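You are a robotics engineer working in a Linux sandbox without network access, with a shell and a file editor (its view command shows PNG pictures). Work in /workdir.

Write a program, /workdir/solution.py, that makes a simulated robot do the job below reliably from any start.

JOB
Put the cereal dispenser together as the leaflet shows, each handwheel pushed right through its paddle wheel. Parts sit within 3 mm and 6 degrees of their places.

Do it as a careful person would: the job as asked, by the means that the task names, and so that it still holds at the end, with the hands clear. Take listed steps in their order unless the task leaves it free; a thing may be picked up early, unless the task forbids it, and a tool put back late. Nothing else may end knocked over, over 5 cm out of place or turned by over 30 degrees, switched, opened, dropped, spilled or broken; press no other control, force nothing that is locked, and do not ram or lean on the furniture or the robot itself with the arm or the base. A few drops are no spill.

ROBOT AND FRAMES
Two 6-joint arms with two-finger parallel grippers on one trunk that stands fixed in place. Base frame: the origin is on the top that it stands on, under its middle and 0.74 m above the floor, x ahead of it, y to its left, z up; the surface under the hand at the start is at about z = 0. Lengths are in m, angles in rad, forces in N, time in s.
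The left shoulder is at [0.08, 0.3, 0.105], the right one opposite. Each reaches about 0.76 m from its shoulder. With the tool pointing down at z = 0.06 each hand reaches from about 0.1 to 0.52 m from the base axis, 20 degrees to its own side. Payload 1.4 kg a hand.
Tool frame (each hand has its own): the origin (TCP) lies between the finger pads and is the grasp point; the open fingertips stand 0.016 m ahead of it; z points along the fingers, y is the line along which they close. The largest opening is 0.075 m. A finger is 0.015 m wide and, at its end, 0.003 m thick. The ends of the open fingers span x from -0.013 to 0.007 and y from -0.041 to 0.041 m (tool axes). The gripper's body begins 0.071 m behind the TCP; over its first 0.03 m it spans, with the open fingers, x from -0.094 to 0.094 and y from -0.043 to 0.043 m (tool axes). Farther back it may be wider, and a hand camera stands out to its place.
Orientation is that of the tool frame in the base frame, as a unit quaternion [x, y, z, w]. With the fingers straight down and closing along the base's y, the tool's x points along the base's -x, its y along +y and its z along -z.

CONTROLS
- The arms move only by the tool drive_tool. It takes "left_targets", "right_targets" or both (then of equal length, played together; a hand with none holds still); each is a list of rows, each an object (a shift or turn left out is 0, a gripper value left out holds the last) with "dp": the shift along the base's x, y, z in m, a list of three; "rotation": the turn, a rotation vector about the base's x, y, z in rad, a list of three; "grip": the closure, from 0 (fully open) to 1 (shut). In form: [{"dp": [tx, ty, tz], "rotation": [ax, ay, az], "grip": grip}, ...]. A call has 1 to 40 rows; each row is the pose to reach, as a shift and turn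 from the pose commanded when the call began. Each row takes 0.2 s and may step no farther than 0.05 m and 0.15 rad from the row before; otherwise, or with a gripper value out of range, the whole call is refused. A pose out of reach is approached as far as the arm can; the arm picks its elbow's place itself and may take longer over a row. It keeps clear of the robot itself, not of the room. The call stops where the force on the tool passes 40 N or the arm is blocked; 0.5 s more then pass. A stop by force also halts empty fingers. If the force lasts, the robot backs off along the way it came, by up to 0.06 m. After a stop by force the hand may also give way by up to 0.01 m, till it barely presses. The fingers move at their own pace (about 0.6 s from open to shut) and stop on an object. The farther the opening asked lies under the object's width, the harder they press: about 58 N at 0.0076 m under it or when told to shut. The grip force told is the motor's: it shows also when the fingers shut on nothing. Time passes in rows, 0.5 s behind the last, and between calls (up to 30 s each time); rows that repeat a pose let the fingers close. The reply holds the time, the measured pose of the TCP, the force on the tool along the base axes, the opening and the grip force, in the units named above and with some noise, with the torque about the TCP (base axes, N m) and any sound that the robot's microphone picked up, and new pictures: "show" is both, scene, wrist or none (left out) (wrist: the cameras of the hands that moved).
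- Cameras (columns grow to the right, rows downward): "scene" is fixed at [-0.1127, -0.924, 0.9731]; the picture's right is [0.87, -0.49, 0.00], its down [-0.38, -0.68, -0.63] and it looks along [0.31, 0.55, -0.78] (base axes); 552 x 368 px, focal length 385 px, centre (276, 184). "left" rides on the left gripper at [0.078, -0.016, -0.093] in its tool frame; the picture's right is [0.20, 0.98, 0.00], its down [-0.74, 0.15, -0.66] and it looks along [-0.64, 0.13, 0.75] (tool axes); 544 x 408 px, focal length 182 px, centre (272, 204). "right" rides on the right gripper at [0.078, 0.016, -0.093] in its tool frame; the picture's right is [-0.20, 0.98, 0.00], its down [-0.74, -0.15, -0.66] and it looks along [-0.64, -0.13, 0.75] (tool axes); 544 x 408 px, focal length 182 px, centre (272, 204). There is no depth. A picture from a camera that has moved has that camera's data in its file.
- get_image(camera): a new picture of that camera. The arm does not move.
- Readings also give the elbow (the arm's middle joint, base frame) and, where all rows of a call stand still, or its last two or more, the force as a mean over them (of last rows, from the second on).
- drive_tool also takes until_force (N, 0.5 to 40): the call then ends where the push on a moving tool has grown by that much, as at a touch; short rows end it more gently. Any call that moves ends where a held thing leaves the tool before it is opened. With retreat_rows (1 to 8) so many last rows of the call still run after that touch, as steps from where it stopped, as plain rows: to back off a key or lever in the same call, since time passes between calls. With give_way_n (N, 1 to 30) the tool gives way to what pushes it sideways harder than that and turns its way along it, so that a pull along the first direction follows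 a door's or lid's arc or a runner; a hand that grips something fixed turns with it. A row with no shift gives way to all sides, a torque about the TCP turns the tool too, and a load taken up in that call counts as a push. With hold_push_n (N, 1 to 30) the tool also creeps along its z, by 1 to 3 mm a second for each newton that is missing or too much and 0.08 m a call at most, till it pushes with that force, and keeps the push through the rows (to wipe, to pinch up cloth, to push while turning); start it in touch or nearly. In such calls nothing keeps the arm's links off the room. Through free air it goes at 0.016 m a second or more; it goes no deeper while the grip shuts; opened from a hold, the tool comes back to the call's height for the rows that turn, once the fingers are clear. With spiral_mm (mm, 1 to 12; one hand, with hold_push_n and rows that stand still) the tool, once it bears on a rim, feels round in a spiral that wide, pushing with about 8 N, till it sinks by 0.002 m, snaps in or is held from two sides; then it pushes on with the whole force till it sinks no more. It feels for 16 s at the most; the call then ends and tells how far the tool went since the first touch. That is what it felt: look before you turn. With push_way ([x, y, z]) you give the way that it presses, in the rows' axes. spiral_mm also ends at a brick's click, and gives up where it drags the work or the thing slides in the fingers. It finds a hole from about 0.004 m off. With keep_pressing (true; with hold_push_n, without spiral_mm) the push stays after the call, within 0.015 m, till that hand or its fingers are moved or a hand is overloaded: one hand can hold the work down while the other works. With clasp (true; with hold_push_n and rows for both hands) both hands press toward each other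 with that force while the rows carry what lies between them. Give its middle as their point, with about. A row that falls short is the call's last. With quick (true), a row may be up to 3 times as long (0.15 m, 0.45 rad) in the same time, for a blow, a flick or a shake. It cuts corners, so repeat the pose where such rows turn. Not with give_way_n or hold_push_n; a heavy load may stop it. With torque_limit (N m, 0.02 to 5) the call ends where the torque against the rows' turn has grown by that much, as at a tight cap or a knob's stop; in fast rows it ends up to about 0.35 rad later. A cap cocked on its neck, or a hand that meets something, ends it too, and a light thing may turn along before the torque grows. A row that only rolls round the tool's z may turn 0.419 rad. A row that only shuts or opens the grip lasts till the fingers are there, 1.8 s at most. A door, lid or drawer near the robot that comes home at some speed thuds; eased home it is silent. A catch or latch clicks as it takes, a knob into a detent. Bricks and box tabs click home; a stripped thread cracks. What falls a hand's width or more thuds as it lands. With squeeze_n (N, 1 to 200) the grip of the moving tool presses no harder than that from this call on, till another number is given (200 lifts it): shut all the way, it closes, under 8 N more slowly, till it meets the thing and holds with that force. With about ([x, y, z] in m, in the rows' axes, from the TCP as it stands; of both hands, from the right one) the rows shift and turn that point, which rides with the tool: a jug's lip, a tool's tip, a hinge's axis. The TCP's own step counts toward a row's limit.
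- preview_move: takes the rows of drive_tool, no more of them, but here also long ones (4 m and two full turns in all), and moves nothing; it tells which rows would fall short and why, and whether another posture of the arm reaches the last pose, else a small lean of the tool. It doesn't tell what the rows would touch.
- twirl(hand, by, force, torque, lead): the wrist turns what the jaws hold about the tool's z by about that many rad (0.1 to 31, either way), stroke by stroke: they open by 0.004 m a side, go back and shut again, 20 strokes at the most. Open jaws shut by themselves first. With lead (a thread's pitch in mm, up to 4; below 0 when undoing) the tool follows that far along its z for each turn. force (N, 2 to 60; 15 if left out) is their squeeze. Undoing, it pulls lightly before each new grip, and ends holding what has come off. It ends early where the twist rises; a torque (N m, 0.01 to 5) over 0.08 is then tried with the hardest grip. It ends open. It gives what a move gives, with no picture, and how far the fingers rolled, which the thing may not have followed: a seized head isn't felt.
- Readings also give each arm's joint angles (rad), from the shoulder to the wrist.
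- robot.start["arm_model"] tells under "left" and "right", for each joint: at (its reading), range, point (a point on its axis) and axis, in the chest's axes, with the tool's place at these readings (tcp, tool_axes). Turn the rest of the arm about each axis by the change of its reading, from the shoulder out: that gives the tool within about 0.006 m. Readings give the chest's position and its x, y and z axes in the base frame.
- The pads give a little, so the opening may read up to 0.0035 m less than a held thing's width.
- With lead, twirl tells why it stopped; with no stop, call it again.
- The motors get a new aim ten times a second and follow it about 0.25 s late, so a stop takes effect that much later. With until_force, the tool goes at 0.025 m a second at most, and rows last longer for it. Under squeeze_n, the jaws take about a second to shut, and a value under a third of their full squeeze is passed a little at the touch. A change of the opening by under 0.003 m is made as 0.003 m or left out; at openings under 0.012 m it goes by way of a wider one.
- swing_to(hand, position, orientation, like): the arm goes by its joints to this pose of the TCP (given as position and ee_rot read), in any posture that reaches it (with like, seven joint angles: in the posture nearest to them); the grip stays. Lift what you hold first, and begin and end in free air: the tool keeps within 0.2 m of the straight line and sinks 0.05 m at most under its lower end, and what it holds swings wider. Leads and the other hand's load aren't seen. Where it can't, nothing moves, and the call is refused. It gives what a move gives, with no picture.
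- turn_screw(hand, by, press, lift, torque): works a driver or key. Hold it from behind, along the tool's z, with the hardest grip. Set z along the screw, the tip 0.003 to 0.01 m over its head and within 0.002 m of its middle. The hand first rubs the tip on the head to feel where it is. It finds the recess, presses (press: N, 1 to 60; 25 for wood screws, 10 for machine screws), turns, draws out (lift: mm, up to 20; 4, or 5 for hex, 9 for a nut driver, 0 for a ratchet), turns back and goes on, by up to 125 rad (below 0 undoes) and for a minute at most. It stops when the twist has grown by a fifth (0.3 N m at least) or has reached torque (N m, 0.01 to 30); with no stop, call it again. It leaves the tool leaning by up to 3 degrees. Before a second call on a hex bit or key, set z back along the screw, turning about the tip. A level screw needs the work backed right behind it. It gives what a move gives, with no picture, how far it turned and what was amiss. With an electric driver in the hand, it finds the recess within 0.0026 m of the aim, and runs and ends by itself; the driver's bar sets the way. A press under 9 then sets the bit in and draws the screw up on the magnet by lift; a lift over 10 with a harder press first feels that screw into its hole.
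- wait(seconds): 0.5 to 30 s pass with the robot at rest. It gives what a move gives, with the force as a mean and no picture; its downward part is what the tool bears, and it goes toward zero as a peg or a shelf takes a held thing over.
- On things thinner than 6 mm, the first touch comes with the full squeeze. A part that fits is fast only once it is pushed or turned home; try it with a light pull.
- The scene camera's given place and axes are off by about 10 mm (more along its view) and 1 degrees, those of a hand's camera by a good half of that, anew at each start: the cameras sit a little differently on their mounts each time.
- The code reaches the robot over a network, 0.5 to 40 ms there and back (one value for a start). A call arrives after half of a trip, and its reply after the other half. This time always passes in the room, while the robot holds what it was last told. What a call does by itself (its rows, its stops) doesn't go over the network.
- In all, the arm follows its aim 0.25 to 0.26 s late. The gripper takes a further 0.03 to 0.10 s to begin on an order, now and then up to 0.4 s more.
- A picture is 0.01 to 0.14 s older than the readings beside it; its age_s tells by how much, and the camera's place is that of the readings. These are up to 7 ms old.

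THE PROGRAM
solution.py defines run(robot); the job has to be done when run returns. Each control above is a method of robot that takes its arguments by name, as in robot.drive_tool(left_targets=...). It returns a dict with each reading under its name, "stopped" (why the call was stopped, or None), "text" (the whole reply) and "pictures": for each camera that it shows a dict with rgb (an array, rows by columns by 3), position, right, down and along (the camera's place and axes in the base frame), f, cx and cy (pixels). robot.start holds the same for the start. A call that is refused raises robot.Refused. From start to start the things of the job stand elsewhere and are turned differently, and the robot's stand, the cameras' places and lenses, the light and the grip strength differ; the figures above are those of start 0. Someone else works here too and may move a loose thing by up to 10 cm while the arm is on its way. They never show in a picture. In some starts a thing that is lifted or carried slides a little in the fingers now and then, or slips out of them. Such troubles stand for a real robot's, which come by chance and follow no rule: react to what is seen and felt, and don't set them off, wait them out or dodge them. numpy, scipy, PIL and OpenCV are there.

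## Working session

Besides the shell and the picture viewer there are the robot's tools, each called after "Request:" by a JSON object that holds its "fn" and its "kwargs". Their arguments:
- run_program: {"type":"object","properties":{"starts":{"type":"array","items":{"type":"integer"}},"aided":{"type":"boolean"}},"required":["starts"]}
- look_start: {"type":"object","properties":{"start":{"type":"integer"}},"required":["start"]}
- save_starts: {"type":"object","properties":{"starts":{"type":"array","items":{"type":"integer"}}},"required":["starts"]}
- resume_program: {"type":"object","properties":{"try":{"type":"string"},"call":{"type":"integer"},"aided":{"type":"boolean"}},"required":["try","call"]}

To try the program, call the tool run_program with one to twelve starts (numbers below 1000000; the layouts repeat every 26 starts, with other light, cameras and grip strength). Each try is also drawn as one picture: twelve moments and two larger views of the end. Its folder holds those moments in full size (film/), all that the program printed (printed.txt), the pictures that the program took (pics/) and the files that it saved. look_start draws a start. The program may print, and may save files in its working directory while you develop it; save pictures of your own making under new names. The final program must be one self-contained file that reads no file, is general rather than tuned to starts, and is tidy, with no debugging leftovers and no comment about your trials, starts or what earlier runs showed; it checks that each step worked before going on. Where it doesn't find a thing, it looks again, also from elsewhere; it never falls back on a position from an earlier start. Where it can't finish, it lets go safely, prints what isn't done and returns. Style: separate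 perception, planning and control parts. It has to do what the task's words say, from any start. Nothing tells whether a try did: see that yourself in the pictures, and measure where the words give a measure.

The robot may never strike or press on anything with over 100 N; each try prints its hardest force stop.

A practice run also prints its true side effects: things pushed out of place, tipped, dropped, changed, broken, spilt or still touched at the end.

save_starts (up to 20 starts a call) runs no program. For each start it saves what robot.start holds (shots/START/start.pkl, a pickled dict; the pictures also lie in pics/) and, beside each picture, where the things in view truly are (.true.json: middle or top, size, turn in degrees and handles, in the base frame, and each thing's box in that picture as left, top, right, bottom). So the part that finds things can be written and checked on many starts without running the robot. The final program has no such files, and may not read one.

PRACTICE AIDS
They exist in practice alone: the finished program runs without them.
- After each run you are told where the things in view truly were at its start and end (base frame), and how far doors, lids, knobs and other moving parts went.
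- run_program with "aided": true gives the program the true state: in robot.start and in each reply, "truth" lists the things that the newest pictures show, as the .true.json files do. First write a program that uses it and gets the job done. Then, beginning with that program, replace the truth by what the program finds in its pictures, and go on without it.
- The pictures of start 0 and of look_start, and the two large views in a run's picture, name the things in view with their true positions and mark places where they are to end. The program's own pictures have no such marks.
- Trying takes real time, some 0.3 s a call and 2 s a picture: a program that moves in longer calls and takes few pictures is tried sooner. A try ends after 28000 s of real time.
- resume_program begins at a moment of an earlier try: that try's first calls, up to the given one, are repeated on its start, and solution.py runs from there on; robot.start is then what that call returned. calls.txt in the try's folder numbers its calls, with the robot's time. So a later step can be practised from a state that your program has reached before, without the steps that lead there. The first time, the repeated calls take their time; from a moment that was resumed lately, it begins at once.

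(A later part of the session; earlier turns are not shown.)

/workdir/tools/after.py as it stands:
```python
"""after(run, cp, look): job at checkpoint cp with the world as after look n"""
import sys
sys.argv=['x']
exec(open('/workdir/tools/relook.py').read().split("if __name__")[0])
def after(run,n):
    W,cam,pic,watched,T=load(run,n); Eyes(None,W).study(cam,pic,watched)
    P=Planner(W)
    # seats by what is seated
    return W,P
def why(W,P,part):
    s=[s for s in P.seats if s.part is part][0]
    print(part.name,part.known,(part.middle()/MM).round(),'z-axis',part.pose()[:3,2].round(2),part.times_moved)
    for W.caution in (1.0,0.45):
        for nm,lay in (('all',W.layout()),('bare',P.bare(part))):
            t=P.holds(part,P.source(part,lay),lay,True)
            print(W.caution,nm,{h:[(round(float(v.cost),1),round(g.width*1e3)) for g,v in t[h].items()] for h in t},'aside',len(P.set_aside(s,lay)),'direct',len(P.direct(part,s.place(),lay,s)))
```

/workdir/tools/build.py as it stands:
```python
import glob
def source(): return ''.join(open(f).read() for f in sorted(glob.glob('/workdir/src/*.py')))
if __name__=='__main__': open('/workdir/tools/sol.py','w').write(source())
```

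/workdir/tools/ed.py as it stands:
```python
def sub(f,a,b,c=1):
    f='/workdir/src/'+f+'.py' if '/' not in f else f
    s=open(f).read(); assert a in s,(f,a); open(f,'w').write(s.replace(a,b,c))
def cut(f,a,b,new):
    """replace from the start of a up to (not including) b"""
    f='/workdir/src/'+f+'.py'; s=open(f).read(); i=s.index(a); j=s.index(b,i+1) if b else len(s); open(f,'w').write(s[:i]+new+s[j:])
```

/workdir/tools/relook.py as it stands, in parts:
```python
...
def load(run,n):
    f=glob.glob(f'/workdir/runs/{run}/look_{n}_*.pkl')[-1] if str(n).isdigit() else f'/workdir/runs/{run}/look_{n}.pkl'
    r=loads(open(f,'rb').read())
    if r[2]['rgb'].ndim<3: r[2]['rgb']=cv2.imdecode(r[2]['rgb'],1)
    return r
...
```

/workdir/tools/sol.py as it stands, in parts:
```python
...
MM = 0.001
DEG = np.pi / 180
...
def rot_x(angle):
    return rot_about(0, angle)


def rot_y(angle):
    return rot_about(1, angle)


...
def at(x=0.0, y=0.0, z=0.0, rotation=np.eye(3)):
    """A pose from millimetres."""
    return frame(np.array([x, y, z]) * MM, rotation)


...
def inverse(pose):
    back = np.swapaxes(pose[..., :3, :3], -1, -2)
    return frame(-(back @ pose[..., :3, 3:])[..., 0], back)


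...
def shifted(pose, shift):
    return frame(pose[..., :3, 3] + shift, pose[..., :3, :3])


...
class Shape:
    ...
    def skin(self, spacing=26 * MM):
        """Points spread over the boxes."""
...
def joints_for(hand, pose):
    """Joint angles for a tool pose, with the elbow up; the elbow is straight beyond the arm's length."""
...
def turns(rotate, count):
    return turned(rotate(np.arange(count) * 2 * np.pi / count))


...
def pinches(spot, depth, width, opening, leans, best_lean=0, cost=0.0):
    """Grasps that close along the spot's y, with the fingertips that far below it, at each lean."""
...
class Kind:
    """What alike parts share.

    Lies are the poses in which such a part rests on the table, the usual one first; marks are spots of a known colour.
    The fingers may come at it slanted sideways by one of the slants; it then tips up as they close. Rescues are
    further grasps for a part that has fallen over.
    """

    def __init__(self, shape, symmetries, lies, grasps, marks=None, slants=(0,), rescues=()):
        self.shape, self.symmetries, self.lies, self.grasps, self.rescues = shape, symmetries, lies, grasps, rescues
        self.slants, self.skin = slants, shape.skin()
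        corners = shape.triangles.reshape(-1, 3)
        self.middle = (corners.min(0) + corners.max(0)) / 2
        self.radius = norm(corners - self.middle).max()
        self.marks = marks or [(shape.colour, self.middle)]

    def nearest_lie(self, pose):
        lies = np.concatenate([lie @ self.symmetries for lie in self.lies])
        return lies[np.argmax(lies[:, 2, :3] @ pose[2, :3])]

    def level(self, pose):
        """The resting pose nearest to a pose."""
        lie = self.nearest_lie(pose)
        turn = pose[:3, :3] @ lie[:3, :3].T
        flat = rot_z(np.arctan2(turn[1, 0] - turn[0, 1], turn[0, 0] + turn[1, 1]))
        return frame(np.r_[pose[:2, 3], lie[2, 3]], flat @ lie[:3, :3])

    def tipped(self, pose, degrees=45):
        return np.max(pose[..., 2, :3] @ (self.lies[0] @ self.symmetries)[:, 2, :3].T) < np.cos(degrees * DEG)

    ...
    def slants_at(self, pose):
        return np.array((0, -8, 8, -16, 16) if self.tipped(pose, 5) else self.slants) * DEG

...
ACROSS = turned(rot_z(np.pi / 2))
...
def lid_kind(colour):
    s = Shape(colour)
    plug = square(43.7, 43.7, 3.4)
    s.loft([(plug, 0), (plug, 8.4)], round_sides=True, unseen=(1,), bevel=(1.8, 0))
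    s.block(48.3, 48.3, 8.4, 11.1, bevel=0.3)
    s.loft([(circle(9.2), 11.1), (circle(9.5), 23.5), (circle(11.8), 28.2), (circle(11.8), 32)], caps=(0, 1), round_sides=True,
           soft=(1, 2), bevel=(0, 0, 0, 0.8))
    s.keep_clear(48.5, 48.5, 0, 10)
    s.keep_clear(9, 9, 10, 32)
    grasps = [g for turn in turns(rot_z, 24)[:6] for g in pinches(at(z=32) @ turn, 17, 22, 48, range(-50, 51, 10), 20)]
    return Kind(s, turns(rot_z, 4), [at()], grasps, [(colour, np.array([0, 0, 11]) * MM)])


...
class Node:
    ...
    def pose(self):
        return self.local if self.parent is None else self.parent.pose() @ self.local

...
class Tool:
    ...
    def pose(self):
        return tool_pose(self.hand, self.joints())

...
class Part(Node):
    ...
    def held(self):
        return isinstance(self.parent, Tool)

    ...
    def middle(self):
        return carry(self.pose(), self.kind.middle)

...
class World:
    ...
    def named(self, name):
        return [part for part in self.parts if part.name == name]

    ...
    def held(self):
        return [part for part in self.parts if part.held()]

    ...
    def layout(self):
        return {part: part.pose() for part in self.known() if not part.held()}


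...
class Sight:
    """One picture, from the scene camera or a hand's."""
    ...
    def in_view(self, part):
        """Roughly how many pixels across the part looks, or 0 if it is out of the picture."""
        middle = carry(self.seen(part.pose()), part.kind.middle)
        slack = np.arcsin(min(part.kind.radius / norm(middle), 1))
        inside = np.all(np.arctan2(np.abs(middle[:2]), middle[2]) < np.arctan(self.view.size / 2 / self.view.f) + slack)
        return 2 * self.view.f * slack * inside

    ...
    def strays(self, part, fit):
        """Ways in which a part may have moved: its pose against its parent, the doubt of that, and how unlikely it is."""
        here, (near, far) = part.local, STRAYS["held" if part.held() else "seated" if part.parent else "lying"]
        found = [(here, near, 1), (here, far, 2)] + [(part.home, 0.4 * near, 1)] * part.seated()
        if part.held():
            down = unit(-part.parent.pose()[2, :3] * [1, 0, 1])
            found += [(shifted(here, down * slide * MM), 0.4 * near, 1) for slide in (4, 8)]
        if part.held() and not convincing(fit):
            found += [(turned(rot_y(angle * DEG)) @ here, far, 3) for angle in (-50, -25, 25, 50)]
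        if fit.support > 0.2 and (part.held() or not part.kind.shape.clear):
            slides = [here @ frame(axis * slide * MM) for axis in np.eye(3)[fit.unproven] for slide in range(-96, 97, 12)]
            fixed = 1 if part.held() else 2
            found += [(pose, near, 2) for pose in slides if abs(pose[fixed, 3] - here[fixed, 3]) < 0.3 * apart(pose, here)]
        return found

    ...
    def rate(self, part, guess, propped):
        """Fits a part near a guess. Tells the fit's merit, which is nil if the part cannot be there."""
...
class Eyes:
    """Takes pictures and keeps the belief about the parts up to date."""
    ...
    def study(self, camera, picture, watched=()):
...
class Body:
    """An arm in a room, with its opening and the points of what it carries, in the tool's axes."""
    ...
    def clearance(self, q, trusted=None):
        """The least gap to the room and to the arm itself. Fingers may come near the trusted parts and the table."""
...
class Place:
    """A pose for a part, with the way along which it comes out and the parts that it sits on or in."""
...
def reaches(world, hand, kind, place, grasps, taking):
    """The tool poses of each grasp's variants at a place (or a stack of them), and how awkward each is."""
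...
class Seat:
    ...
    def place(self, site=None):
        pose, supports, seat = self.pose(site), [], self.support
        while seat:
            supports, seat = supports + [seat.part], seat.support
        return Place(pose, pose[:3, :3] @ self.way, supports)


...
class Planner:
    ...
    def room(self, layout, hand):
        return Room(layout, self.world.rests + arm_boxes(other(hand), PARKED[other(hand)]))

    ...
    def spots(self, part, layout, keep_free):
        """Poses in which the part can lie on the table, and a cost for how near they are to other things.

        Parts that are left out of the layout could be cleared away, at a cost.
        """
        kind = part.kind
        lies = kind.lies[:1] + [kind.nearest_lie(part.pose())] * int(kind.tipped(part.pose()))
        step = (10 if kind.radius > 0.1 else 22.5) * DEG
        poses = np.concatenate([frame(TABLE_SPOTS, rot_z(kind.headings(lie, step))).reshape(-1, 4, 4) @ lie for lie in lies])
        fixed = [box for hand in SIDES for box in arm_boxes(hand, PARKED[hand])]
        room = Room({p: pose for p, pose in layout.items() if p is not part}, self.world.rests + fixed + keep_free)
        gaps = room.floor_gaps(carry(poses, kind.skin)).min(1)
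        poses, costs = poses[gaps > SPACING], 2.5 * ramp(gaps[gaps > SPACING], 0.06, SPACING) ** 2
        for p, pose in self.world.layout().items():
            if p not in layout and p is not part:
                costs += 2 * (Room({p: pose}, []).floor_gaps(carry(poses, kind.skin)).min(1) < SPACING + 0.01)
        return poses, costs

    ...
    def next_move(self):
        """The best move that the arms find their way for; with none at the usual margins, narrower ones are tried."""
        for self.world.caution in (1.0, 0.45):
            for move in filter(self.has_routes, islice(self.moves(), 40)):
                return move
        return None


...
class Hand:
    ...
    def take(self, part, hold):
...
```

```bash
cd /workdir; grep "FOUND.*lid" runs/096_start416/log.txt | head -8 | cut -c1-200;  grep "FOUND.*lid" runs/096_start419/log.txt | head -5| cut -c1-200; grep "FOUND.*lid" runs/096_start417/log.txt | head -5| cut -c1-200; grep -l "TROUBLE.*\(left the tool\|slipped\)" runs/0[6-9]*/log.txt | while read f; do awk -v f=$f '/ MOVE /{m=$4" "$5} /TROUBLE.*(left the tool|slipped)/{if(m~/lid/) print f,$1,m}' $f; done; cat src/e_fit.py
```

```text
483  1023 FOUND orange lid right [417. 111.  16.] T [-450.5   91.3   16. ] yaw 99 tilt 180 z [0.0, 0.032] bel [-3. 11. -0.] st [0.296, -0.34]
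572  1236 FOUND green lid scene [ 471. -288.   16.] T [173.5 155.8  16. ] yaw -77 tilt 180 z [0.0, 0.032] bel [-9. 19.  1.] st [0.259, -0.162]
705  1540 FOUND green lid right [ 482. -301.   16.] T [177.  171.4  16. ] yaw -76 tilt 180 z [0.0, 0.032] bel [ 3. 13.  1.] st [0.259, -0.162]
883  1992 FOUND green lid right [ 511. -298.   16.] T [179.2 198.4  16. ] yaw -78 tilt 180 z [0.0, 0.032] bel [ 3. 14.  2.] st [0.259, -0.162]
runs/060_start325/log.txt 671 green lid
runs/092_start402/log.txt 426 green lid
runs/096_start416/log.txt 478 orange lid
runs/096_start417/log.txt 548 green lid
runs/096_start419/log.txt 569 green lid
runs/096_start423/log.txt 543 green lid
runs/096_start424/log.txt 568 green lid


# ======================================================================================
# Perception: pictures and the fitting of shapes to their edges
# ======================================================================================

TABLE_BLUE = 0.27


class View:
    """A picture with its lens, how well each pixel matches each of the parts' colours, and its edges."""

    MARGIN = 64

    def __init__(self, picture, cast=0.0):
        self.rgb = np.asarray(picture["rgb"], np.float32)
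        self.f, self.centre = picture["f"], np.array([picture["cx"], picture["cy"]]) - 0.5
        self.size = np.array(self.rgb.shape[1::-1])
        axes = np.c_[picture["right"], picture["down"], picture["along"]]
        self.told_pose = frame(picture["position"], Rotation.from_matrix(axes).as_matrix())
        self.image = cv2.GaussianBlur(self.rgb, (0, 0), 0.6)
        self.logs = np.log(cv2.GaussianBlur(self.rgb, (0, 0), 0.9) + 8) - np.float32(cast)
        self.colours = self.match_colours()
        self.cover_with(np.full(self.rgb.shape[:2], 9.0, np.float32))

    def cover_with(self, depths):
        """Takes the depth of the robot in each pixel; its own gripper is at zero."""
        self.cover, self.free = depths, (depths > 0).astype(np.float32)
        self.fields = {}

    def match_colours(self):
        r, g, b = cv2.split(self.logs)
        blue, light = b - r, (r + g + b) / 3
        top = ((blue > TABLE_BLUE - 0.08) & (blue < 0.65) & (g > r) & (g < b + 0.03) & (light > 4.2))[::3, ::3]
        top_blue, top_light = (float(np.median(m[::3, ::3][top])) for m in (blue, light)) if top.sum() > 300 else (TABLE_BLUE, 4.9)
        vivid = ramp(r - np.minimum(g, b), 0.45, 0.75)
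        yellowish = ramp((g - b) / np.maximum(r - b, 0.1), 0.2, 0.4)
        neutral = ramp(blue / top_blue, 0.75, 0.45) * ramp(np.maximum(r, g) - b, 0.4, 0.25)
        grey = ramp(np.maximum(np.maximum(r, g), b) - np.minimum(np.minimum(r, g), b), 0.5, 0.35)
        return {"red": vivid * (1 - yellowish),
                "orange": np.maximum(ramp(r - b, 0.7, 1.0), ramp(r - g, 0.24, 0.36) * ramp(r - b, 0.4, 0.55)) * yellowish,
                "green": ramp(g - np.maximum(r, b), 0.15, 0.35),
                "black": ramp(light - top_light, -0.45, -0.75) * grey,
                "finger": ramp(light - top_light, 0.0, -0.5) * grey,
                "white": neutral * ramp(light - top_light, -0.75, -0.35),
                "steel": neutral,
                "haze": ramp(blue / top_blue, 0.95, 0.7) * ramp(light - top_light, -0.6, -0.3) * grey}

    def field(self, colour):
        """A padded, blurred map of edge directions (as doubled angles) and of the slope of a colour."""
        if "edges" not in self.fields:
            dx, dy = (cv2.Sobel(self.logs, cv2.CV_32F, *d, scale=0.125) for d in ((1, 0), (0, 1)))
            xx, xy, yy = (cv2.transform(m, np.ones((1, 3))) for m in (dx * dx, dx * dy, dy * dy))
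            self.fields["edges"] = [m / (xx + yy + 2.5e-4) * self.free for m in (xx - yy, 2 * xy)]
        if colour not in self.fields:
            slopes = [cv2.Sobel(self.colours[colour], cv2.CV_32F, *d, scale=-0.6) * self.free for d in ((1, 0), (0, 1))]
            stack = cv2.GaussianBlur(cv2.merge(self.fields["edges"] + slopes), (0, 0), 1.4)
            self.fields[colour] = cv2.copyMakeBorder(stack, *[self.MARGIN] * 4, cv2.BORDER_CONSTANT)
        return self.fields[colour]

    def pixels(self, points):
        return self.f * points[..., :2] / np.maximum(points[..., 2:], 1e-3) + self.centre

    def rays(self, pixels):
        slopes = (np.asarray(pixels, float) - self.centre) / self.f
        return np.concatenate([slopes, np.ones_like(slopes[..., :1])], -1)

    @staticmethod
    def sample(image, pixels):
        grid = pixels.astype(np.float32).reshape(len(pixels), -1, 2)
        values = cv2.remap(image, grid, None, cv2.INTER_LINEAR, borderMode=cv2.BORDER_REPLICATE)
        return values if pixels.ndim == 3 else values[:, 0]

    def shows(self, points):
        pixels = self.pixels(points)
        inside = (points[:, 2] > 0.02) & np.all((pixels > 2) & (pixels < self.size - 3), axis=1)
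        columns, rows = np.round(pixels[inside]).astype(int).T
        inside[inside] = points[inside, 2] < self.cover[rows, columns]
        return inside

    def paint(self, image, triangles, value):
        """Fills triangles that are given in the camera's axes."""
        for corners in self.pixels(triangles[triangles[..., 2].min(1) > 0.01]):
            cv2.fillConvexPoly(image, np.round(corners).astype(np.int32), value)


class Screen:
    """Tells which points, in the camera's axes, lie behind a shape. A clear one veils other things from within, too."""

    def __init__(self, shape, pose, own=False):
        corners = carry(pose, shape.triangles)
        crossed = np.cross(corners[:, [1, 2, 0]], corners[:, [2, 0, 1]])
        volume = np.einsum("ij,ij->i", crossed[:, 0], corners[:, 0])
        facing = (np.abs(volume) if shape.clear and not own else -volume) > 1e-12
        self.weights = (crossed[facing] / volume[facing, None, None]).transpose(1, 2, 0).astype(np.float32)
        self.middle = corners.reshape(-1, 3).mean(0)
        self.radius = norm(corners.reshape(-1, 3) - self.middle).max()

    def hides(self, points, slack=0.7 * MM):
        hidden, distance = np.zeros(len(points), bool), norm(points)
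        near = (points @ self.middle / distance) ** 2 > self.middle @ self.middle - self.radius ** 2
        if near.any() and self.weights.size:
            a, b, c = (points[near] * (1 - slack / distance[near, None])).astype(np.float32) @ self.weights
            hidden[near] = np.any((np.minimum(np.minimum(a, b), c) >= 0) & (a + b + c > 1), axis=1)
        return hidden


class Contour:
    """Points along the edges of a shape that the camera should see, with the edges found near them."""

    SPACING = 3.0

    def __init__(self, view, shape, pose, screens, most=260):
        self.view, self.shape = view, shape
        a, b = carry(pose, shape.edges[:, 0]), carry(pose, shape.edges[:, 1])
        left, right = (shape.edges[:, k] @ pose[:3, :3].T for k in (2, 3))
        facing = np.stack([np.sum(n * (a + b), 1) for n in (left, right)])
        outline = facing.prod(0) < 0
        wanted = (outline | ((facing.min(0) < 0) & ~shape.outline_only)) & (np.maximum(a[:, 2], b[:, 2]) > 0.02)
        ends = [np.clip(view.pixels(p), -150, view.size + 150) for p in (a, b)]
        length = norm(ends[0] - ends[1]) * wanted
        spacing = max(self.SPACING, length.sum() / (2.5 * most))
        steps = np.where(length > 0.25 * spacing, np.maximum(np.round(length / spacing), 1), 0).astype(int)
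        edge = np.repeat(np.arange(len(a)), steps)
        share = (np.arange(len(edge)) - np.repeat(np.cumsum(steps) - steps, steps) + 0.5) / steps[edge]
        points = a[edge] + share[:, None] * (b - a)[edge]
        own = Screen(shape, pose, own=True)
        unhidden = ~own.hides(points)
        keep = unhidden & view.shows(points)
        plane = np.cross(a, b)
        plane *= np.where(np.sum(plane * (left + right), 1) < 0, -1, 1)[:, None]
        normals = unit(plane[edge, :2])
        both = left + right
        crest = unit(np.where(outline[:, None], plane, both))
        bevels = shape.bevels[:len(a)]
        rounding = bevels[:, None] * (crest - both / np.maximum(1 + np.sum(left * right, 1), 0.3)[:, None])
        step_out = np.c_[normals, np.zeros(len(edge))] * points[:, 2:] / view.f
        for screen in screens:
            keep[keep] = ~(screen.hides(points[keep]) | screen.hides((points + 2 * step_out)[keep], 3 * MM))
        self.share_seen = keep.sum() / max(unhidden.sum(), 1)
        self.edge, self.points, self.normals = edge[keep], (points + rounding[edge])[keep], normals[keep]
        self.outline, self.directions = outline[self.edge], unit(shape.edges[self.edge, 1] - shape.edges[self.edge, 0])
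        self.outer = self.outline & ~own.hides((points + 1.5 * step_out)[keep] * 50)
        vague = (bevels * ~outline)[self.edge] * view.f / self.points[:, 2]
        self.length = np.minimum(length / np.maximum(steps, 1) / self.SPACING, 1.5)[self.edge] / (1 + (vague / 2) ** 2)
        self.pixels = view.pixels(self.points)

    def slopes(self, normals=None):
        """How far each point moves across its edge, in pixels, for a twist in the camera's axes."""
        normals, depth = self.normals if normals is None else normals, self.points[:, 2:]
        along = np.c_[normals, -np.sum(normals * self.points[:, :2], 1) / depth[:, 0]] * self.view.f / depth
        return np.c_[along, np.cross(self.points, along)]

    def likeness(self, shifts):
        """A rough measure of how well the contour suits the picture at each of these shifts."""
        rows = slice(None, None, max(1, len(self.points) // 80))
        field, (nx, ny) = self.view.field(self.shape.colour), self.normals[rows].T
        spots = np.round(self.pixels[rows]).astype(int) + self.view.MARGIN
        index = (spots @ [1, field.shape[1]])[:, None] + shifts @ [1, field.shape[1]]
        wanted = np.c_[nx * nx - ny * ny, 2 * nx * ny, self.normals[rows] * self.outer[rows, None]]
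        total = (field.reshape(-1, 4)[index] @ wanted[:, :, None].astype(np.float32))[..., 0].mean(0)
        return total * self.length.sum()

    def search(self, reach, most=4):
        """Finds the picture's edges near each point, and how well each suits the shape."""
        view, count = self.view, len(self.points)
        offsets = np.arange(-reach - 1.5, reach + 1.6, 0.5)
        grid = self.pixels[:, None] + offsets[:, None] * self.normals[:, None]
        tangent = self.normals[:, None, ::-1] * [1, -1]
        profile = sum(view.sample(view.image, grid + k * tangent) for k in (-1, 0, 1)) / 3
        order = np.arange(count)
        together = (self.edge[:, None] == self.edge) & (np.abs(order[:, None] - order) <= (4 if self.shape.clear else 1))
        pooled = together.sum(1)
        profile = ((together / pooled[:, None]).astype(np.float32) @ profile.reshape(count, -1)).reshape(profile.shape)
        change, third = profile[:, 2:] - profile[:, :-2], np.full(3, 1 / 3, np.float32)
        strength = np.sqrt(np.maximum(2 * change ** 2 @ third - (change @ third) ** 2, 0))
        floor = (0.9 + 0.006 * profile[:, 2:-2] @ third) * (0.4 + 1.3 / np.sqrt(pooled))[:, None]
        mid, before, after = strength[:, 1:-1], strength[:, :-2], strength[:, 2:]
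        ratio = mid / floor
        merit = np.where((mid > before) & (mid >= after), ramp(ratio, 0.6, 1.2) * ratio / (ratio + 1.5), 0)
        place = offsets[2:-2] + 0.25 * (before - after) / np.minimum(before - 2 * mid + after, -1e-6)
        spots, out = grid[:, 2:-2], 1.6 * self.normals[:, None]
        merit *= view.sample(view.free, spots + out) * view.sample(view.free, spots - out)
        colours = np.array(self.shape.edge_colours)[self.edge]
        for colour in set(colours) & set(view.colours):
            rows = colours == colour
            inner, outer = (view.sample(view.colours[colour], (spots + k * out)[rows]) for k in (-1, 1))
            border = self.outer if colour == self.shape.colour else self.outline
            suits = np.where(border[rows, None], inner * (1 - 0.7 * outer), 0.6 * np.maximum(inner, outer))
            least = {"steel": 0.35, "black": 0.3, "haze": 0.7}.get(colour, 0.1)
            merit[rows] *= least + (1 - least) * suits
        best = np.argsort(-merit, 1)[:, :most]
        self.offsets, self.merits = np.take_along_axis(place, best, 1), np.take_along_axis(merit, best, 1)

    def found(self):
        """For each point, the merit of the edge that lies right on it."""
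        return np.max(self.merits * np.exp(-0.5 * (self.offsets / 0.9) ** 2), 1)


def shift_grid(reach, most=12):
    steps = np.unique(np.round(np.linspace(-reach, reach, 2 * int(min(reach / 1.5, most)) + 1))).astype(int)
    return np.stack(np.meshgrid(steps, steps), -1).reshape(-1, 2)


class Fit:
    """Brings a shape's edges onto the picture's.

    The shape is expected at a pose in the camera's axes, and off it by a twist with the covariance
    doubt. That twist is root @ unknowns, the unknowns being standard normal beforehand.
    """

    def __init__(self, view, shape, expected, doubt, screens, aligned=False):
        self.view, self.shape, self.expected, self.screens = view, shape, expected, screens
        self.root = np.linalg.cholesky(doubt)
        self.unknowns, self.information, self.scatter = np.zeros(6), np.eye(6), np.eye(6)
        self.support = self.size = self.evidence = 0.0
        self.proofs, self.unproven = np.zeros(3), np.zeros(3, bool)
        if self.trace():
            self.slide(aligned)
        if self.trace() and self.blur() > 1.2:
            self.explore()
        for reach, widths in ((4, (1.5, 1.0)), (3, (0.8, 0.6, 0.6))):
            if self.trace():
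                self.search(reach)
                self.unknowns = self.climb(self.unknowns[None], widths)[0][0]
        if self.trace():
            self.judge()

    def judge(self):
        """Rates the result. One of the shape's axes is unproven if the edges that run across it are not found."""
        self.contour.search(2, 2)
        found, lengths = self.contour.found(), self.contour.length
        self.size = lengths.sum()
        self.support = found @ lengths / self.size
        self.evidence = self.size * (self.support - 0.15) - 0.5 * self.unknowns @ self.unknowns
        across = (1 - self.contour.directions ** 2) * lengths[:, None]
        self.proofs = (found - 0.15) @ across
        self.unproven = (across.sum(0) >= 10) & (found @ across < 0.4 * self.support * across.sum(0))

    def likelihood(self):
        """What the picture alone tells of the twist, as an information matrix and vector."""
        back = np.linalg.inv(self.root)
        return back.T @ (self.information - np.eye(6)) @ back, back.T @ self.information @ self.unknowns

    def trace(self):
        self.pose = nudged(self.expected, self.root @ self.unknowns)
        self.contour = Contour(self.view, self.shape, self.pose, self.screens)
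        self.twists = adjoint(self.pose) @ self.root
        self.slopes = self.contour.slopes() @ self.twists
        return len(self.slopes) > 5

    def blur(self):
        """How far, in pixels, the edges may still be from where they are traced."""
        return np.percentile(norm(self.slopes @ self.scatter), 80)

    def search(self, reach):
        self.contour.search(reach)
        self.targets = self.contour.offsets + (self.slopes @ self.unknowns)[:, None]

    def slide(self, aligned):
        """Where the whole contour may lie far off, first finds the shift that suits it."""
        count = len(self.slopes)
        drift = np.array([self.contour.slopes(np.tile(n, (count, 1))).mean(0) for n in np.eye(2)]) @ self.twists
        covariance = drift @ drift.T + 4 * np.eye(2)
        reach = min(3 * np.sqrt(np.linalg.eigvalsh(covariance)[-1]), self.view.MARGIN - 1)
        if reach > 13:
            shifts, weights = shift_grid(3 if aligned else reach, 22), np.linalg.inv(covariance)
            best = shifts[np.argmax(self.contour.likeness(shifts) - 0.5 * np.sum(shifts @ weights * shifts, 1))]
            self.unknowns = drift.T @ weights @ best
            self.scatter = np.linalg.cholesky(np.eye(6) - drift.T @ weights @ drift)

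    def weigh(self, tries, width, rows=slice(None)):
        misses = self.targets[rows] - (tries @ self.slopes[rows].T)[..., None]
        return self.contour.merits[rows] * np.exp(-0.5 * (misses / width) ** 2)

    def climb(self, tries, widths):
        for width in widths:
            weights = self.weigh(tries, width)
            weight = weights.max(2) * self.contour.length / max(width, 1.0) ** 2
            targets = self.targets[np.arange(len(self.targets)), weights.argmax(2)]
            weighted = self.slopes.T * weight[:, None]
            information = weighted @ self.slopes + np.eye(6)
            tries = np.linalg.solve(information, weighted @ targets[..., None])[..., 0]
        self.information = information[0]
        return tries, self.weigh(tries, widths[-1]).max(2) @ self.contour.length - 0.5 * np.sum(tries ** 2, 1)

    def explore(self, draws=500, kept=12):
        blur = self.blur()
        self.search(int(np.clip(2.8 * blur, 4, 30)))
        tries = self.unknowns + np.random.default_rng(0).normal(size=(draws, 6)) @ self.scatter.T
        tries[0] = self.unknowns
        width, rows = float(np.clip(blur / 2.5, 1.2, 4)), slice(None, None, max(1, len(self.slopes) // 70))
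        scores = self.weigh(tries, width, rows).max(2) @ self.contour.length[rows]
        scores[0] = np.inf
        tries, scores = self.climb(tries[np.argsort(-scores)[:kept]], np.geomspace(width, 0.8, 6))
        self.unknowns = tries[np.argmax(scores)]
```

```bash
cd /workdir; export OMP_NUM_THREADS=1 OPENBLAS_NUM_THREADS=1; cp -r src old/src098; cat > /tmp/e.py <<'P'
exec(open('/workdir/tools/ed.py').read())
sub('d_parts','''    further grasps for a part that has fallen over.
    """

    def __init__(self, shape, symmetries, lies, grasps, marks=None, slants=(0,), rescues=()):
        self.shape, self.symmetries, self.lies, self.grasps, self.rescues = shape, symmetries, lies, grasps, rescues
        self.slants, self.skin = slants, shape.skin()''','''    further grasps for a part that has fallen over, and teeters are poses from which it drops into its usual lie.
    """

    def __init__(self, shape, symmetries, lies, grasps, marks=None, slants=(0,), rescues=(), teeters=()):
        self.shape, self.symmetries, self.lies, self.grasps, self.rescues = shape, symmetries, lies, grasps, rescues
        self.slants, self.teeters, self.skin = slants, teeters, shape.skin()''')
sub('d_parts','(0, -8, 8, -16, 16) if self.tipped(pose, 5)','range(-24, 25, 8) if self.tipped(pose, 5)')
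sub('d_parts','''    return Kind(s, turns(rot_z, 4), [at()], grasps, [(colour, np.array([0, 0, 11]) * MM)])''','''    rescues = [g for flip in turns(rot_z, 2)
               for g in pinches(at(48.3, 0, 5.5, rot_y(90 * DEG)) @ ACROSS @ flip, 20, 11.1, 38, range(-40, 41, 20), 0, 2.0)]
    return Kind(s, turns(rot_z, 4), [at(), at(0, 0, 32, rot_x(np.pi))], grasps, [(colour, np.array([0, 0, 11]) * MM)],
                rescues=rescues, teeters=[at(0, 0, 36, rot_x(55 * DEG))])''')
sub('k_plan','[kind.nearest_lie(part.pose())] * int(','[kind.nearest_lie(part.pose()), *kind.teeters] * int(')
P
python3 /tmp/e.py; python3 tools/build.py; cat > tools/lid.py <<'P'
"""lid.py run a b name: rate upright against upside-down in each look"""
import sys
A=sys.argv[1:5]; sys.argv=['x']
exec(open('/workdir/tools/relook.py').read().split("if __name__")[0])
run,a,b,name=A; rate=Sight.rate; R=[]
def rate2(s,p,g,pr):
    r=rate(s,p,g,pr)
    if p.name==name and r[1]: R.append((r[0],('p' if pr else '')+('U' if g[2,2]>0 else 'D'),r[1].support,r[1].size))
    return r
Sight.rate=rate2
for n in range(int(a),int(b)):
    try: W,cam,pic,watched,T=load(run,n)
    except IndexError: continue
    p=W.named(name)[0]
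    if p.parent is not None: continue
    p.known=False; p.fallen=True; R.clear()
    s=Eyes(None,W).study(cam,pic,[w for w in watched if w is not p]); ts=[t for t in T or [] if TN.get(t['name'])==name]
    best={}
    for r in sorted(R,key=lambda r:(r[0],r[2])): best[r[1]]=r
    if R: print(n,cam,'W' if p in watched else '','true',ts and ts[0]['tilt'],'->',p.known and round(np.degrees(np.arccos(p.pose()[2,2]))),' '.join('%s %.0f(%.2f/%d)'%(k,v[0],v[2],v[3]) for k,v in sorted(best.items())))
P
python3 tools/lid.py 096_start416 479 560 "orange lid"; echo; python3 tools/lid.py 096_start419 570 660 "green lid"
```

```text
481 scene  true 180 -> False D 0(0.22/21) U 0(0.17/27)
483 right  true 180 -> 180 D 80(0.61/177) U 60(0.46/194) pD 27(0.61/178) pU 38(0.61/204)
485 right  true 180 -> 180 D 53(0.60/117) U 46(0.52/125) pD 7(0.61/119) pU 12(0.60/132)
490 left  true 180 -> 180 D 52(0.62/110) U 40(0.52/109) pD 4(0.59/113) pU 5(0.61/112)
492 left  true 180 -> 180 D 74(0.68/141) U 38(0.40/158) pD 20(0.64/146) pU 11(0.51/160)
502 right W true 180 -> 180 D 89(0.55/225) U 0(0.32/269) pD 12(0.45/212) pU 21(0.41/280)
503 scene  true 180 -> False D 0(0.10/23) U 0(0.22/25)
505 right W true 180 -> False D 0(0.23/316) U 0(0.23/213) pD -0(0.31/149) pU 0(0.38/286)
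512 scene  true 180 -> False D 0(0.44/18) U 0(0.12/36)
514 right W true 180 -> 180 D 82(0.64/171) U 0(0.39/157) pD 30(0.66/171) pU 11(0.50/171)
516 right W true 180 -> 11 D 0(0.28/271) U 0(0.16/166) pD -0(0.28/273) pU 23(0.44/260)
518 right W true 180 -> 15 D 0(0.16/306) U 0(0.10/181) pD -0(0.27/322) pU 27(0.44/284)
525 scene  true 180 -> 0 D 14(0.64/28) U 17(0.72/30)
527 right W true 180 -> 2 D 0(0.33/272) U 0(0.20/171) pD 0(0.35/263) pU 37(0.44/322)
534 scene  true 180 -> False D 0(0.16/27) U 0(0.40/14)
536 right W true 180 -> False D 0(0.22/279) U 0(0.31/294) pD 0(0.42/292) pU 0(0.37/305)
543 scene  true 180 -> 180 D 11(0.64/22) U 0(0.73/21)
545 right W true 180 -> 180 D 85(0.56/210) U 0(0.28/247) pD 29(0.56/210) pU 12(0.41/240)
547 right W true 180 -> False D 0(0.15/304) U 0(0.16/174) pD -0(0.24/305) pU -0(0.32/240)
548 scene  true 180 -> 180 D 8(0.62/19) U 0(0.67/19)
552 left  true 180 -> 180 D 85(0.65/169) U 55(0.55/146) pD 31(0.66/167) pU 17(0.59/151)
556 right W true 180 -> 180 D 68(0.67/134) U 0(0.37/200) pD 14(0.65/134) pU 9(0.51/157)
558 right W true 180 -> 5 D 0(0.36/248) U 0(0.22/236) pD 0(0.32/302) pU 20(0.40/283)
559 scene  true 180 -> False D 0(0.58/17) U 0(0.13/33)

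572 scene  true 180 -> 180 D 24(0.60/53) U 23(0.62/50)
574 right  true 180 -> 180 D 41(0.56/102) U 40(0.51/113) pD -2(0.55/109) pU 2(0.58/116)
583 left  true 180 -> 180 D 10(0.60/23) U 0(0.39/27) pD -0(0.35/30) pU -0(0.38/26)
587 left  true 180 -> 180 D 37(0.66/72) U 26(0.54/69) pD -9(0.62/74) pU -10(0.59/74)
590 right W true 180 -> 180 D 90(0.53/243) U 65(0.42/243) pD 52(0.62/243) pU 45(0.54/262)
591 scene  true 180 -> 180 D 23(0.61/50) U 22(0.61/49)
593 right W true 180 -> 0 D 0(0.39/232) U 101(0.53/268) pD 25(0.49/229) pU 0(0.35/270)
594 scene  true 180 -> 0 D 19(0.57/46) U 20(0.59/47)
596 right W true 180 -> 0 D 0(0.20/219) U 97(0.52/267) pD 0(0.44/186) pU -0(0.33/270)
597 scene  true 180 -> 0 D 19(0.57/46) U 21(0.60/47)
599 right W true 180 -> False D 0(0.28/189) U 0(0.14/434) pD 0(0.37/238) pU 0(0.34/268)
601 right W true 180 -> False D 0(0.12/420) U 0(0.32/315) pD -0(0.32/225) pU -0(0.21/468)
602 scene  true 180 -> 0 D 13(0.53/35) U 13(0.55/34)
604 right  true 180 -> 0 D 37(0.53/99) U 40(0.51/112) pD -5(0.56/98) pU 1(0.57/115)
606 right W true 180 -> 2 D 0(0.33/236) U 0(0.34/219) pD 35(0.49/264) pU 42(0.52/276)
608 right W true 180 -> False D 0(0.16/397) U 0(0.36/283) pD -0(0.22/273) pU 0(0.29/326)
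609 scene  true 180 -> 180 D 13(0.55/32) U 11(0.60/25)
611 right  true 180 -> 0 D 41(0.54/105) U 42(0.52/117) pD -3(0.58/104) pU 4(0.58/119)
613 right W true 180 -> 172 D 0(0.29/239) U 0(0.38/231) pD 26(0.47/239) pU 24(0.47/244)
615 right W true 180 -> False D 0(0.16/378) U 0(0.20/121) pD -0(0.23/166) pU -0(0.33/171)
616 scene  true 180 -> 0 D 13(0.52/35) U 14(0.57/34)
618 right  true 180 -> 0 D 39(0.53/103) U 45(0.54/116) pD -2(0.61/103) pU 4(0.59/118)
620 right W true 180 -> 0 D 0(0.39/200) U 60(0.41/243) pD 26(0.49/233) pU 34(0.50/259)
622 right W true 180 -> False D 0(0.13/388) U 0(0.21/122) pD -0(0.22/231) pU -0(0.33/172)
623 scene  true 180 -> 0 D 11(0.51/33) U 13(0.54/33)
625 right  true 180 -> 0 D 40(0.53/104) U 42(0.52/114) pD -3(0.59/102) pU 3(0.58/117)
627 right W true 180 -> 180 D 88(0.50/254) U 0(0.34/213) pD 32(0.51/241) pU 36(0.50/266)
629 right W true 180 -> False D 0(0.16/409) U 0(0.38/280) pD -0(0.14/267) pU 0(0.30/328)
630 scene  true 180 -> 180 D 12(0.55/32) U 12(0.60/26)
632 right  true 180 -> 0 D 38(0.51/106) U 42(0.52/117) pD -3(0.57/106) pU 3(0.57/119)
634 right W true 180 -> 174 D 0(0.38/252) U 0(0.26/229) pD 31(0.51/234) pU 20(0.46/249)
636 right W true 180 -> False D 0(0.13/119) U 0(0.23/131) pD -0(0.32/198) pU 0(0.41/239)
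637 scene  true 180 -> 0 D 14(0.55/34) U 14(0.56/35)
639 right  true 180 -> 0 D 38(0.53/102) U 40(0.51/112) pD -3(0.59/102) pU 2(0.57/117)
641 right W true 180 -> 179 D 78(0.60/188) U 0(0.36/181) pD 21(0.56/189) pU 21(0.49/215)
643 right W true 180 -> False D 0(0.31/393) U 0(0.33/288) pD -0(0.33/158) pU 0(0.30/323)
649 scene  true 180 -> 180 D 14(0.62/30) U 12(0.61/26)
651 right W true 180 -> False D 0(0.18/384) U 0(0.18/373) pD -0(0.23/214) pU 0(0.31/352)
652 scene  true 180 -> 0 D 14(0.54/36) U 15(0.56/37)
654 right  true 180 -> 180 D 41(0.55/104) U 41(0.51/114) pD -1(0.56/109) pU 3(0.58/117)
656 right W true 180 -> 180 D 118(0.55/294) U 80(0.50/253) pD 43(0.49/293) pU 40(0.53/252)
658 right W true 180 -> 180 D 102(0.56/258) U 61(0.41/254) pD 55(0.61/257) pU 46(0.47/319)
```

```bash
cd /workdir; export OMP_NUM_THREADS=1 OPENBLAS_NUM_THREADS=1; for a in "060_start325 672 700" "092_start402 427 460" "096_start423 544 580" "096_start424 569 610"; do echo $a; python3 tools/lid.py $a "green lid"; done 2>&1 | cut -c1-200
```

```text
060_start325 672 700
674 scene  true 0 -> 180 D 15(0.52/41)
676 right  true 0 -> 0 D 0(0.35/161) U 68(0.65/137) pD 9(0.58/151) pU 17(0.66/137)
678 right W true 0 -> 0 D 0(0.26/217) U 102(0.62/224) pD 8(0.43/201) pU 44(0.63/224)
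680 right W true 0 -> False D 0(0.06/368) U 0(0.07/465) pD -0(0.28/258) pU -0(0.16/290)
682 right W true 0 -> False D 0(0.05/253) U 0(0.15/458) pD -0(0.31/197) pU 0(0.33/293)
092_start402 427 460
429 scene  true 0 -> 180 D 36(0.59/81)
431 right  true 0 -> 0 D 0(0.34/138) U 59(0.67/114) pD -0(0.35/142) pU 18(0.69/130)
433 right W true 0 -> 0 D 0(0.33/249) U 101(0.60/229) pD 8(0.41/227) pU 41(0.60/229)
435 right W true 0 -> False D 0(0.02/255) U 0(0.13/387) pD -0(0.12/235) pU -0(0.19/224)
096_start423 544 580
546 scene  true 0 -> 0 D 50(0.55/124) U 52(0.69/97)
548 right  true 0 -> 0 D 0(0.33/171) U 77(0.69/142) pD 6(0.51/164) pU 23(0.69/142)
553 left  true 0 -> 0 D 0(0.39/107) U 63(0.69/118) pD -0(0.36/108) pU 19(0.69/131)
561 left  true 0 -> 0 D 0(0.37/96) U 58(0.67/112) pD -0(0.35/99) pU 12(0.67/119)
563 left  true 0 -> False D 0(0.25/67) U 0(0.32/86) pD -0(0.36/58) pU -0(0.33/81)
566 right W true 0 -> 0 D 0(0.23/200) U 84(0.43/306) pD 2(0.42/183) pU 28(0.40/342)
568 right W true 0 -> False D 0(0.34/151) U 0(0.19/378) pD -0(0.39/190) pU -0(0.26/343)
096_start424 569 610
571 scene  true 0 -> 0 D 36(0.51/100) U 53(0.66/103)
573 right  true 0 -> 0 D 0(0.33/91) U 49(0.64/99) pD -0(0.40/88) pU -1(0.62/100)
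588 left  true 0 -> 0 D 20(0.50/59) U 36(0.66/71) pD -19(0.52/59) pU -9(0.64/71)
591 right W true 0 -> 0 D 0(0.15/234) U 105(0.57/255) pD -0(0.29/248) pU 40(0.57/255)
593 right W true 0 -> 0 D 0(0.24/154) U 0(0.10/163) pD -0(0.25/265) pU 42(0.47/324)
```

```bash
cd /workdir; export OMP_NUM_THREADS=1 OPENBLAS_NUM_THREADS=1; cat > /tmp/e.py <<'P'
exec(open('/workdir/tools/ed.py').read())
sub('g_sight','''        if part.held():
            down =''','''        if part.fallen and part.parent is None:
            footing = part.kind.level(here) @ inverse(part.kind.nearest_lie(here))
            found += [(footing @ lie, 2 * far, 2) for lie in part.kind.lies if (footing @ lie)[2, :3] @ here[2, :3] < 0.7]
        if part.held():
            down =''')
P
python3 /tmp/e.py; python3 tools/build.py; cat > tools/lid2.py <<'P'
"""lid2.py run a b name flip: follow a (wrongly flipped) lid in each look"""
import sys
A=sys.argv[1:6]; sys.argv=['x']
exec(open('/workdir/tools/relook.py').read().split("if __name__")[0])
run,a,b,name,flip=A
for n in range(int(a),int(b)):
    try: W,cam,pic,watched,T=load(run,n)
    except IndexError: continue
    p=W.named(name)[0]
    if p.parent is not None or not p.known or cam=='scene': continue
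    if int(flip):
        p.local=shifted(p.local@at(0,0,32,rot_x(np.pi)),np.array([-0.012,0.008,0]))
    s=Eyes(None,W).study(cam,pic,watched); ts=[t for t in T or [] if TN.get(t['name'])==name]; f=s.fits.get(p)
    if s.in_view(p)>15: print(n,cam,'W' if p in watched else '','true',ts and ts[0]['tilt'],'->',p.known and round(np.degrees(np.arccos(p.pose()[2,2]))),f and '%.2f/%d'%(f.support,f.size),ts and ((p.middle()-ts[0]['centre'])/MM).round())
P
python3 tools/lid2.py 096_start416 479 560 "orange lid" 0; echo; python3 tools/lid2.py 096_start419 570 660 "green lid" 0;for fl in 0 1; do for a in "060_start325 672 700" "092_start402 427 460" "096_start423 544 580" "096_start424 569 610"; do echo $a flip $fl; python3 tools/lid2.py $a "green lid" $fl; done; done
```

```text
485 right  true 180 -> 0 0.54/126 [14.  5.  0.]
490 left  true 180 -> 0 0.52/108 [14.  5.  0.]
492 left  true 180 -> 180 0.68/141 [ 6.  1. -0.]
502 right W true 180 -> 179 0.56/226 [1. 7. 0.]
505 right W true 180 -> 180 0.60/260 [4. 7. 0.]
514 right W true 180 -> 179 0.64/174 [2. 4. 1.]
516 right W true 180 -> 179 0.55/244 [3. 2. 1.]
518 right W true 180 -> 1 0.43/330 [ 2.  4. 16.]
527 right W true 180 -> 179 0.60/254 [ 5.  5. -0.]
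536 right W true 180 -> 179 0.54/244 [4. 4. 0.]
545 right W true 180 -> 0 0.44/260 [ 3.  2. 14.]
547 right W true 180 -> 180 0.61/237 [ 3.  4. -0.]
552 left  true 180 -> 0 0.58/150 [ 4.  3. 13.]
556 right W true 180 -> 1 0.51/157 [ 4.  3. 13.]
558 right W true 180 -> 180 0.59/239 [1. 3. 0.]

574 right  true 180 -> 0 0.51/114 [25.  9.  0.]
577 left  true 180 -> 0 None [25.  9.  0.]
579 left  true 180 -> 0 None [25.  9.  0.]
581 left  true 180 -> 0 None [25.  9.  0.]
583 left  true 180 -> 0 None [25.  9.  0.]
585 left  true 180 -> 0 None [25.  9.  0.]
587 left  true 180 -> 180 0.66/73 [14.  8. -0.]
590 right W true 180 -> 179 0.64/242 [15.  9.  0.]
593 right W true 180 -> 178 0.65/229 [12.  9. -3.]
596 right W true 180 -> 178 0.63/249 [11.  9. -5.]
599 right W true 180 -> 0 0.35/369 [26. 19.  2.]
601 right W true 180 -> 0 None [26. 19.  2.]
604 right  true 180 -> 1 0.54/112 [23.  9.  3.]
606 right W true 180 -> 179 0.59/230 [14.  9.  0.]
608 right W true 180 -> 180 0.62/272 [15.  9. -2.]
611 right  true 180 -> 1 0.53/119 [17.  9.  5.]
613 right W true 180 -> 179 0.61/214 [15.  8.  0.]
615 right W true 180 -> 180 0.59/267 [18. 10. -1.]
618 right  true 180 -> 1 0.58/117 [18.  9.  6.]
620 right W true 180 -> 179 0.66/217 [16.  9.  0.]
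622 right W true 180 -> 179 0.56/275 [17.  9. -0.]
625 right  true 180 -> 1 0.57/115 [17.  9.  7.]
627 right W true 180 -> 1 0.49/265 [17.  9.  7.]
629 right W true 180 -> 180 0.62/268 [15. 10. -1.]
632 right  true 180 -> 1 0.56/121 [17.  9.  7.]
634 right W true 180 -> 179 0.61/218 [15.  8.  0.]
636 right W true 180 -> 180 0.58/264 [19. 10. -0.]
639 right  true 180 -> 1 0.56/116 [17.  9.  7.]
641 right W true 180 -> 179 0.62/187 [13. 10. -1.]
643 right W true 180 -> 180 0.62/288 [16.  9. -0.]
651 right W true 180 -> 178 0.56/287 [28.  5. -0.]
654 right  true 180 -> 1 0.59/117 [19.  9.  7.]
656 right W true 180 -> 1 0.52/253 [17.  8.  8.]
658 right W true 180 -> 179 0.61/257 [17.  9. -0.]
060_start325 672 700 flip 0
678 right W true 0 -> 0 0.61/224 [ 1. -4. -0.]
680 right W true 0 -> 0 0.55/335 [ 2. -4. -0.]
682 right W true 0 -> 0 0.55/360 [ 2. -4. -0.]
092_start402 427 460 flip 0
433 right W true 0 -> 1 0.59/229 [-18. -13.  -0.]
435 right W true 0 -> 1 0.44/358 [-18. -14.  -0.]
096_start423 544 580 flip 0
548 right  true 0 -> 0 0.69/142 [-8. -8. -0.]
553 left  true 0 -> 0 0.69/118 [-8. -8. -0.]
559 left  true 0 -> 0 None [-8. -8. -0.]
561 left  true 0 -> 0 0.67/112 [-8. -8. -0.]
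563 left  true 0 -> 0 0.57/48 [-8. -8. -0.]
566 right W true 0 -> 0 0.66/302 [-8. -8. -0.]
568 right W true 0 -> 0 0.55/339 [-8. -8. -0.]
096_start424 569 610 flip 0
573 right  true 0 -> 0 0.63/100 [ 1.  4. -0.]
582 left  true 0 -> 0 None [ 1.  4. -0.]
585 right  true 0 -> 0 None [ 1.  4. -0.]
588 left  true 0 -> 0 0.66/71 [ 1.  4. -0.]
591 right W true 0 -> 0 0.57/255 [ 1.  4. -0.]
593 right W true 0 -> 0 0.50/322 [ 1.  4. -0.]
060_start325 672 700 flip 1
678 right W true 0 -> 1 0.62/224 [ 2. -4. -0.]
680 right W true 0 -> 180 None [-11.   4.  -0.]
682 right W true 0 -> 180 None [-10.   4.  -0.]
092_start402 427 460 flip 1
433 right W true 0 -> 1 0.60/229 [-14. -13.  -0.]
435 right W true 0 -> 179 None [-30.  -5.  -0.]
096_start423 544 580 flip 1
548 right  true 0 -> 0 0.70/142 [-8. -8. -0.]
553 left  true 0 -> 0 0.69/118 [-7. -8.  0.]
559 left  true 0 -> 180 None [-20.   0.  -0.]
561 left  true 0 -> 0 0.67/112 [-8. -7.  0.]
563 left  true 0 -> 0 0.67/50 [-10. -12.   0.]
566 right W true 0 -> 1 0.67/302 [-9. -8. -0.]
568 right W true 0 -> 1 0.40/351 [-11.  -8.   0.]
096_start424 569 610 flip 1
573 right  true 0 -> 0 0.64/99 [ 0. -1. -0.]
582 left  true 0 -> 180 None [-11.  13.  -0.]
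588 left  true 0 -> 0 0.66/71 [ 1.  5. -0.]
591 right W true 0 -> 1 0.57/255 [ 4.  5. -0.]
593 right W true 0 -> 0 0.47/324 [0. 4. 3.]
```

```bash
cd /workdir; export OMP_NUM_THREADS=1 OPENBLAS_NUM_THREADS=1; cat > /tmp/t1.py <<'P'
exec(open('/workdir/tools/after.py').read())
for run,cpn,n,name in (('096_start416',481,492,'orange lid'),('096_start419',572,590,'green lid')):
    W,P=after(run,n); part=W.named(name)[0]
    t=time.time(); why(W,P,part); W.caution=1; m=P.next_move(); print(time.time()-t)
    if m: print(m.part.name,m.put.hand,m.cost,(joints_for(m.put.hand,m.take.tool)/DEG).round(),(joints_for(m.put.hand,m.put.tool)/DEG).round(),m.put.place.pose.round(3),m.take.back,m.put.back)
P
python3 /tmp/t1.py; ls runs/096_start419/cp_5*
```

```text
orange lid True [409. 108.  16.] z-axis [-0. -0. -1.] 0
1.0 all {'right': [], 'left': []} aside 0 direct 0
1.0 bare {'right': [], 'left': []} aside 0 direct 0
0.45 all {'right': [(9.8, 11), (7.6, 11), (9.3, 11), (8.2, 11)], 'left': [(9.6, 11), (10.7, 11), (8.4, 11), (9.5, 11)]} aside 190 direct 0
0.45 bare {'right': [(9.8, 11), (7.6, 11), (9.3, 11), (8.2, 11)], 'left': [(9.6, 11), (10.7, 11), (8.4, 11), (9.5, 11)]} aside 190 direct 0
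14.044286251068115
orange lid right 15.813215429603122 [ 69.  38. 121. -48. 130. -76.] [ 41. -30. 148.  23.  93.  68.] [[-0.92 -0.22  0.31  0.26]
 [ 0.38 -0.53  0.76 -0.08]
 [ 0.    0.82  0.57  0.04]
 [ 0.    0.    0.    1.  ]] [0.   0.   0.02] [0.   0.   0.03]
green lid True [ 455. -300.   16.] z-axis [-0.02 -0.01 -1.  ] 0
1.0 all {'right': [], 'left': []} aside 0 direct 0
1.0 bare {'right': [], 'left': []} aside 0 direct 0
0.45 all {'right': [], 'left': []} aside 0 direct 0
0.45 bare {'right': [], 'left': []} aside 0 direct 0
1.7894649505615234
runs/096_start419/cp_526.pkl
runs/096_start419/cp_556.pkl
runs/096_start419/cp_572.pkl
runs/096_start419/cp_591.pkl
runs/096_start419/cp_594.pkl
runs/096_start419/cp_597.pkl
```

```bash
cd /workdir; export OMP_NUM_THREADS=1 OPENBLAS_NUM_THREADS=1; cat > /tmp/t3.py <<'P'
exec(open('/workdir/tools/after.py').read())
np.set_printoptions(linewidth=200)
W,P=after('096_start419',590); part=W.named('green lid')[0]
print(part.pose().round(2), W.named('stand')[0].pose().round(2))
lay=W.layout(); place=Place(part.pose()); gr=part.kind.rescues
for hand in SIDES:
    tools,costs=reaches(W,hand,part.kind,place,gr,True)
    w,v=np.nonzero(np.isfinite(costs)); print(hand,len(w))
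    if not len(w): continue
    tool=tools[w,v]; q=joints_for(hand,tool)
    b=Body(W.tools[hand],P.room({p:x for p,x in lay.items() if p is not part},hand),0.038)
    g=b.clearance(q,())
    for k in np.argsort(-g)[:8]: print((q[k]/DEG).round(),'gap %.0f'%(g[k]/MM),'cost %.1f'%costs[w[k],v[k]],tool[k][:3,2].round(2))
P
python3 /tmp/t3.py
```

```text
[[ 0.91  0.41 -0.02  0.46]
 [ 0.41 -0.91 -0.01 -0.3 ]
 [-0.02  0.   -1.    0.03]
 [ 0.    0.    0.    1.  ]] [[ 0.19  0.98  0.01  0.27]
 [-0.98  0.19  0.   -0.16]
 [ 0.   -0.01  1.   -0.  ]
 [ 0.    0.    0.    1.  ]]
right 15
[-19.  19. 167. -78.  68.  82.] gap -11 cost 5.4 [ 0.95  0.06 -0.29]
[-18.   6. 164. -53.  70.  80.] gap -11 cost 5.7 [ 0.9   0.06 -0.42]
[ -11.    3.  166.  -49.   59. -107.] gap -16 cost 6.0 [ 0.83  0.37 -0.43]
[ -12.   17.  170.  -76.   55. -103.] gap -16 cost 6.0 [ 0.87  0.39 -0.3 ]
[-26.  12. 151. -36.  46.  62.] gap -20 cost 5.6 [ 0.83  0.37 -0.43]
[-28.  20. 155. -58.  41.  69.] gap -22 cost 5.0 [ 0.87  0.39 -0.3 ]
[ -4.   3. 168. -56. 102.  94.] gap -23 cost 7.4 [ 0.87 -0.26 -0.42]
[ 29.  17. 143. -31. 139. -60.] gap -31 cost 6.7 [ 0.81 -0.4  -0.42]
left 15
[ 54.  54.  81. -21.  97.  95.] gap -8 cost 5.4 [ 0.63 -0.66 -0.41]
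[ 55.  56.  86. -36.  98.  94.] gap -8 cost 4.4 [ 0.66 -0.69 -0.28]
[ 49.  59.  72. -16.  74.  84.] gap -11 cost 5.2 [ 0.37 -0.84 -0.4 ]
[ 48.  60.  77. -31.  73.  86.] gap -13 cost 4.2 [ 0.39 -0.88 -0.27]
[ 44.  70.  56. -16.  49.  77.] gap -16 cost 5.5 [ 0.06 -0.96 -0.26]
[  51.   55.   77.  -15.   58. -104.] gap -22 cost 5.7 [ 0.06 -0.92 -0.4 ]
[  51.   57.   83.  -31.   56. -100.] gap -22 cost 4.6 [ 0.06 -0.96 -0.26]
[ 58.  56.  85. -36.  82. -91.] gap -23 cost 4.1 [ 0.39 -0.88 -0.27]
```

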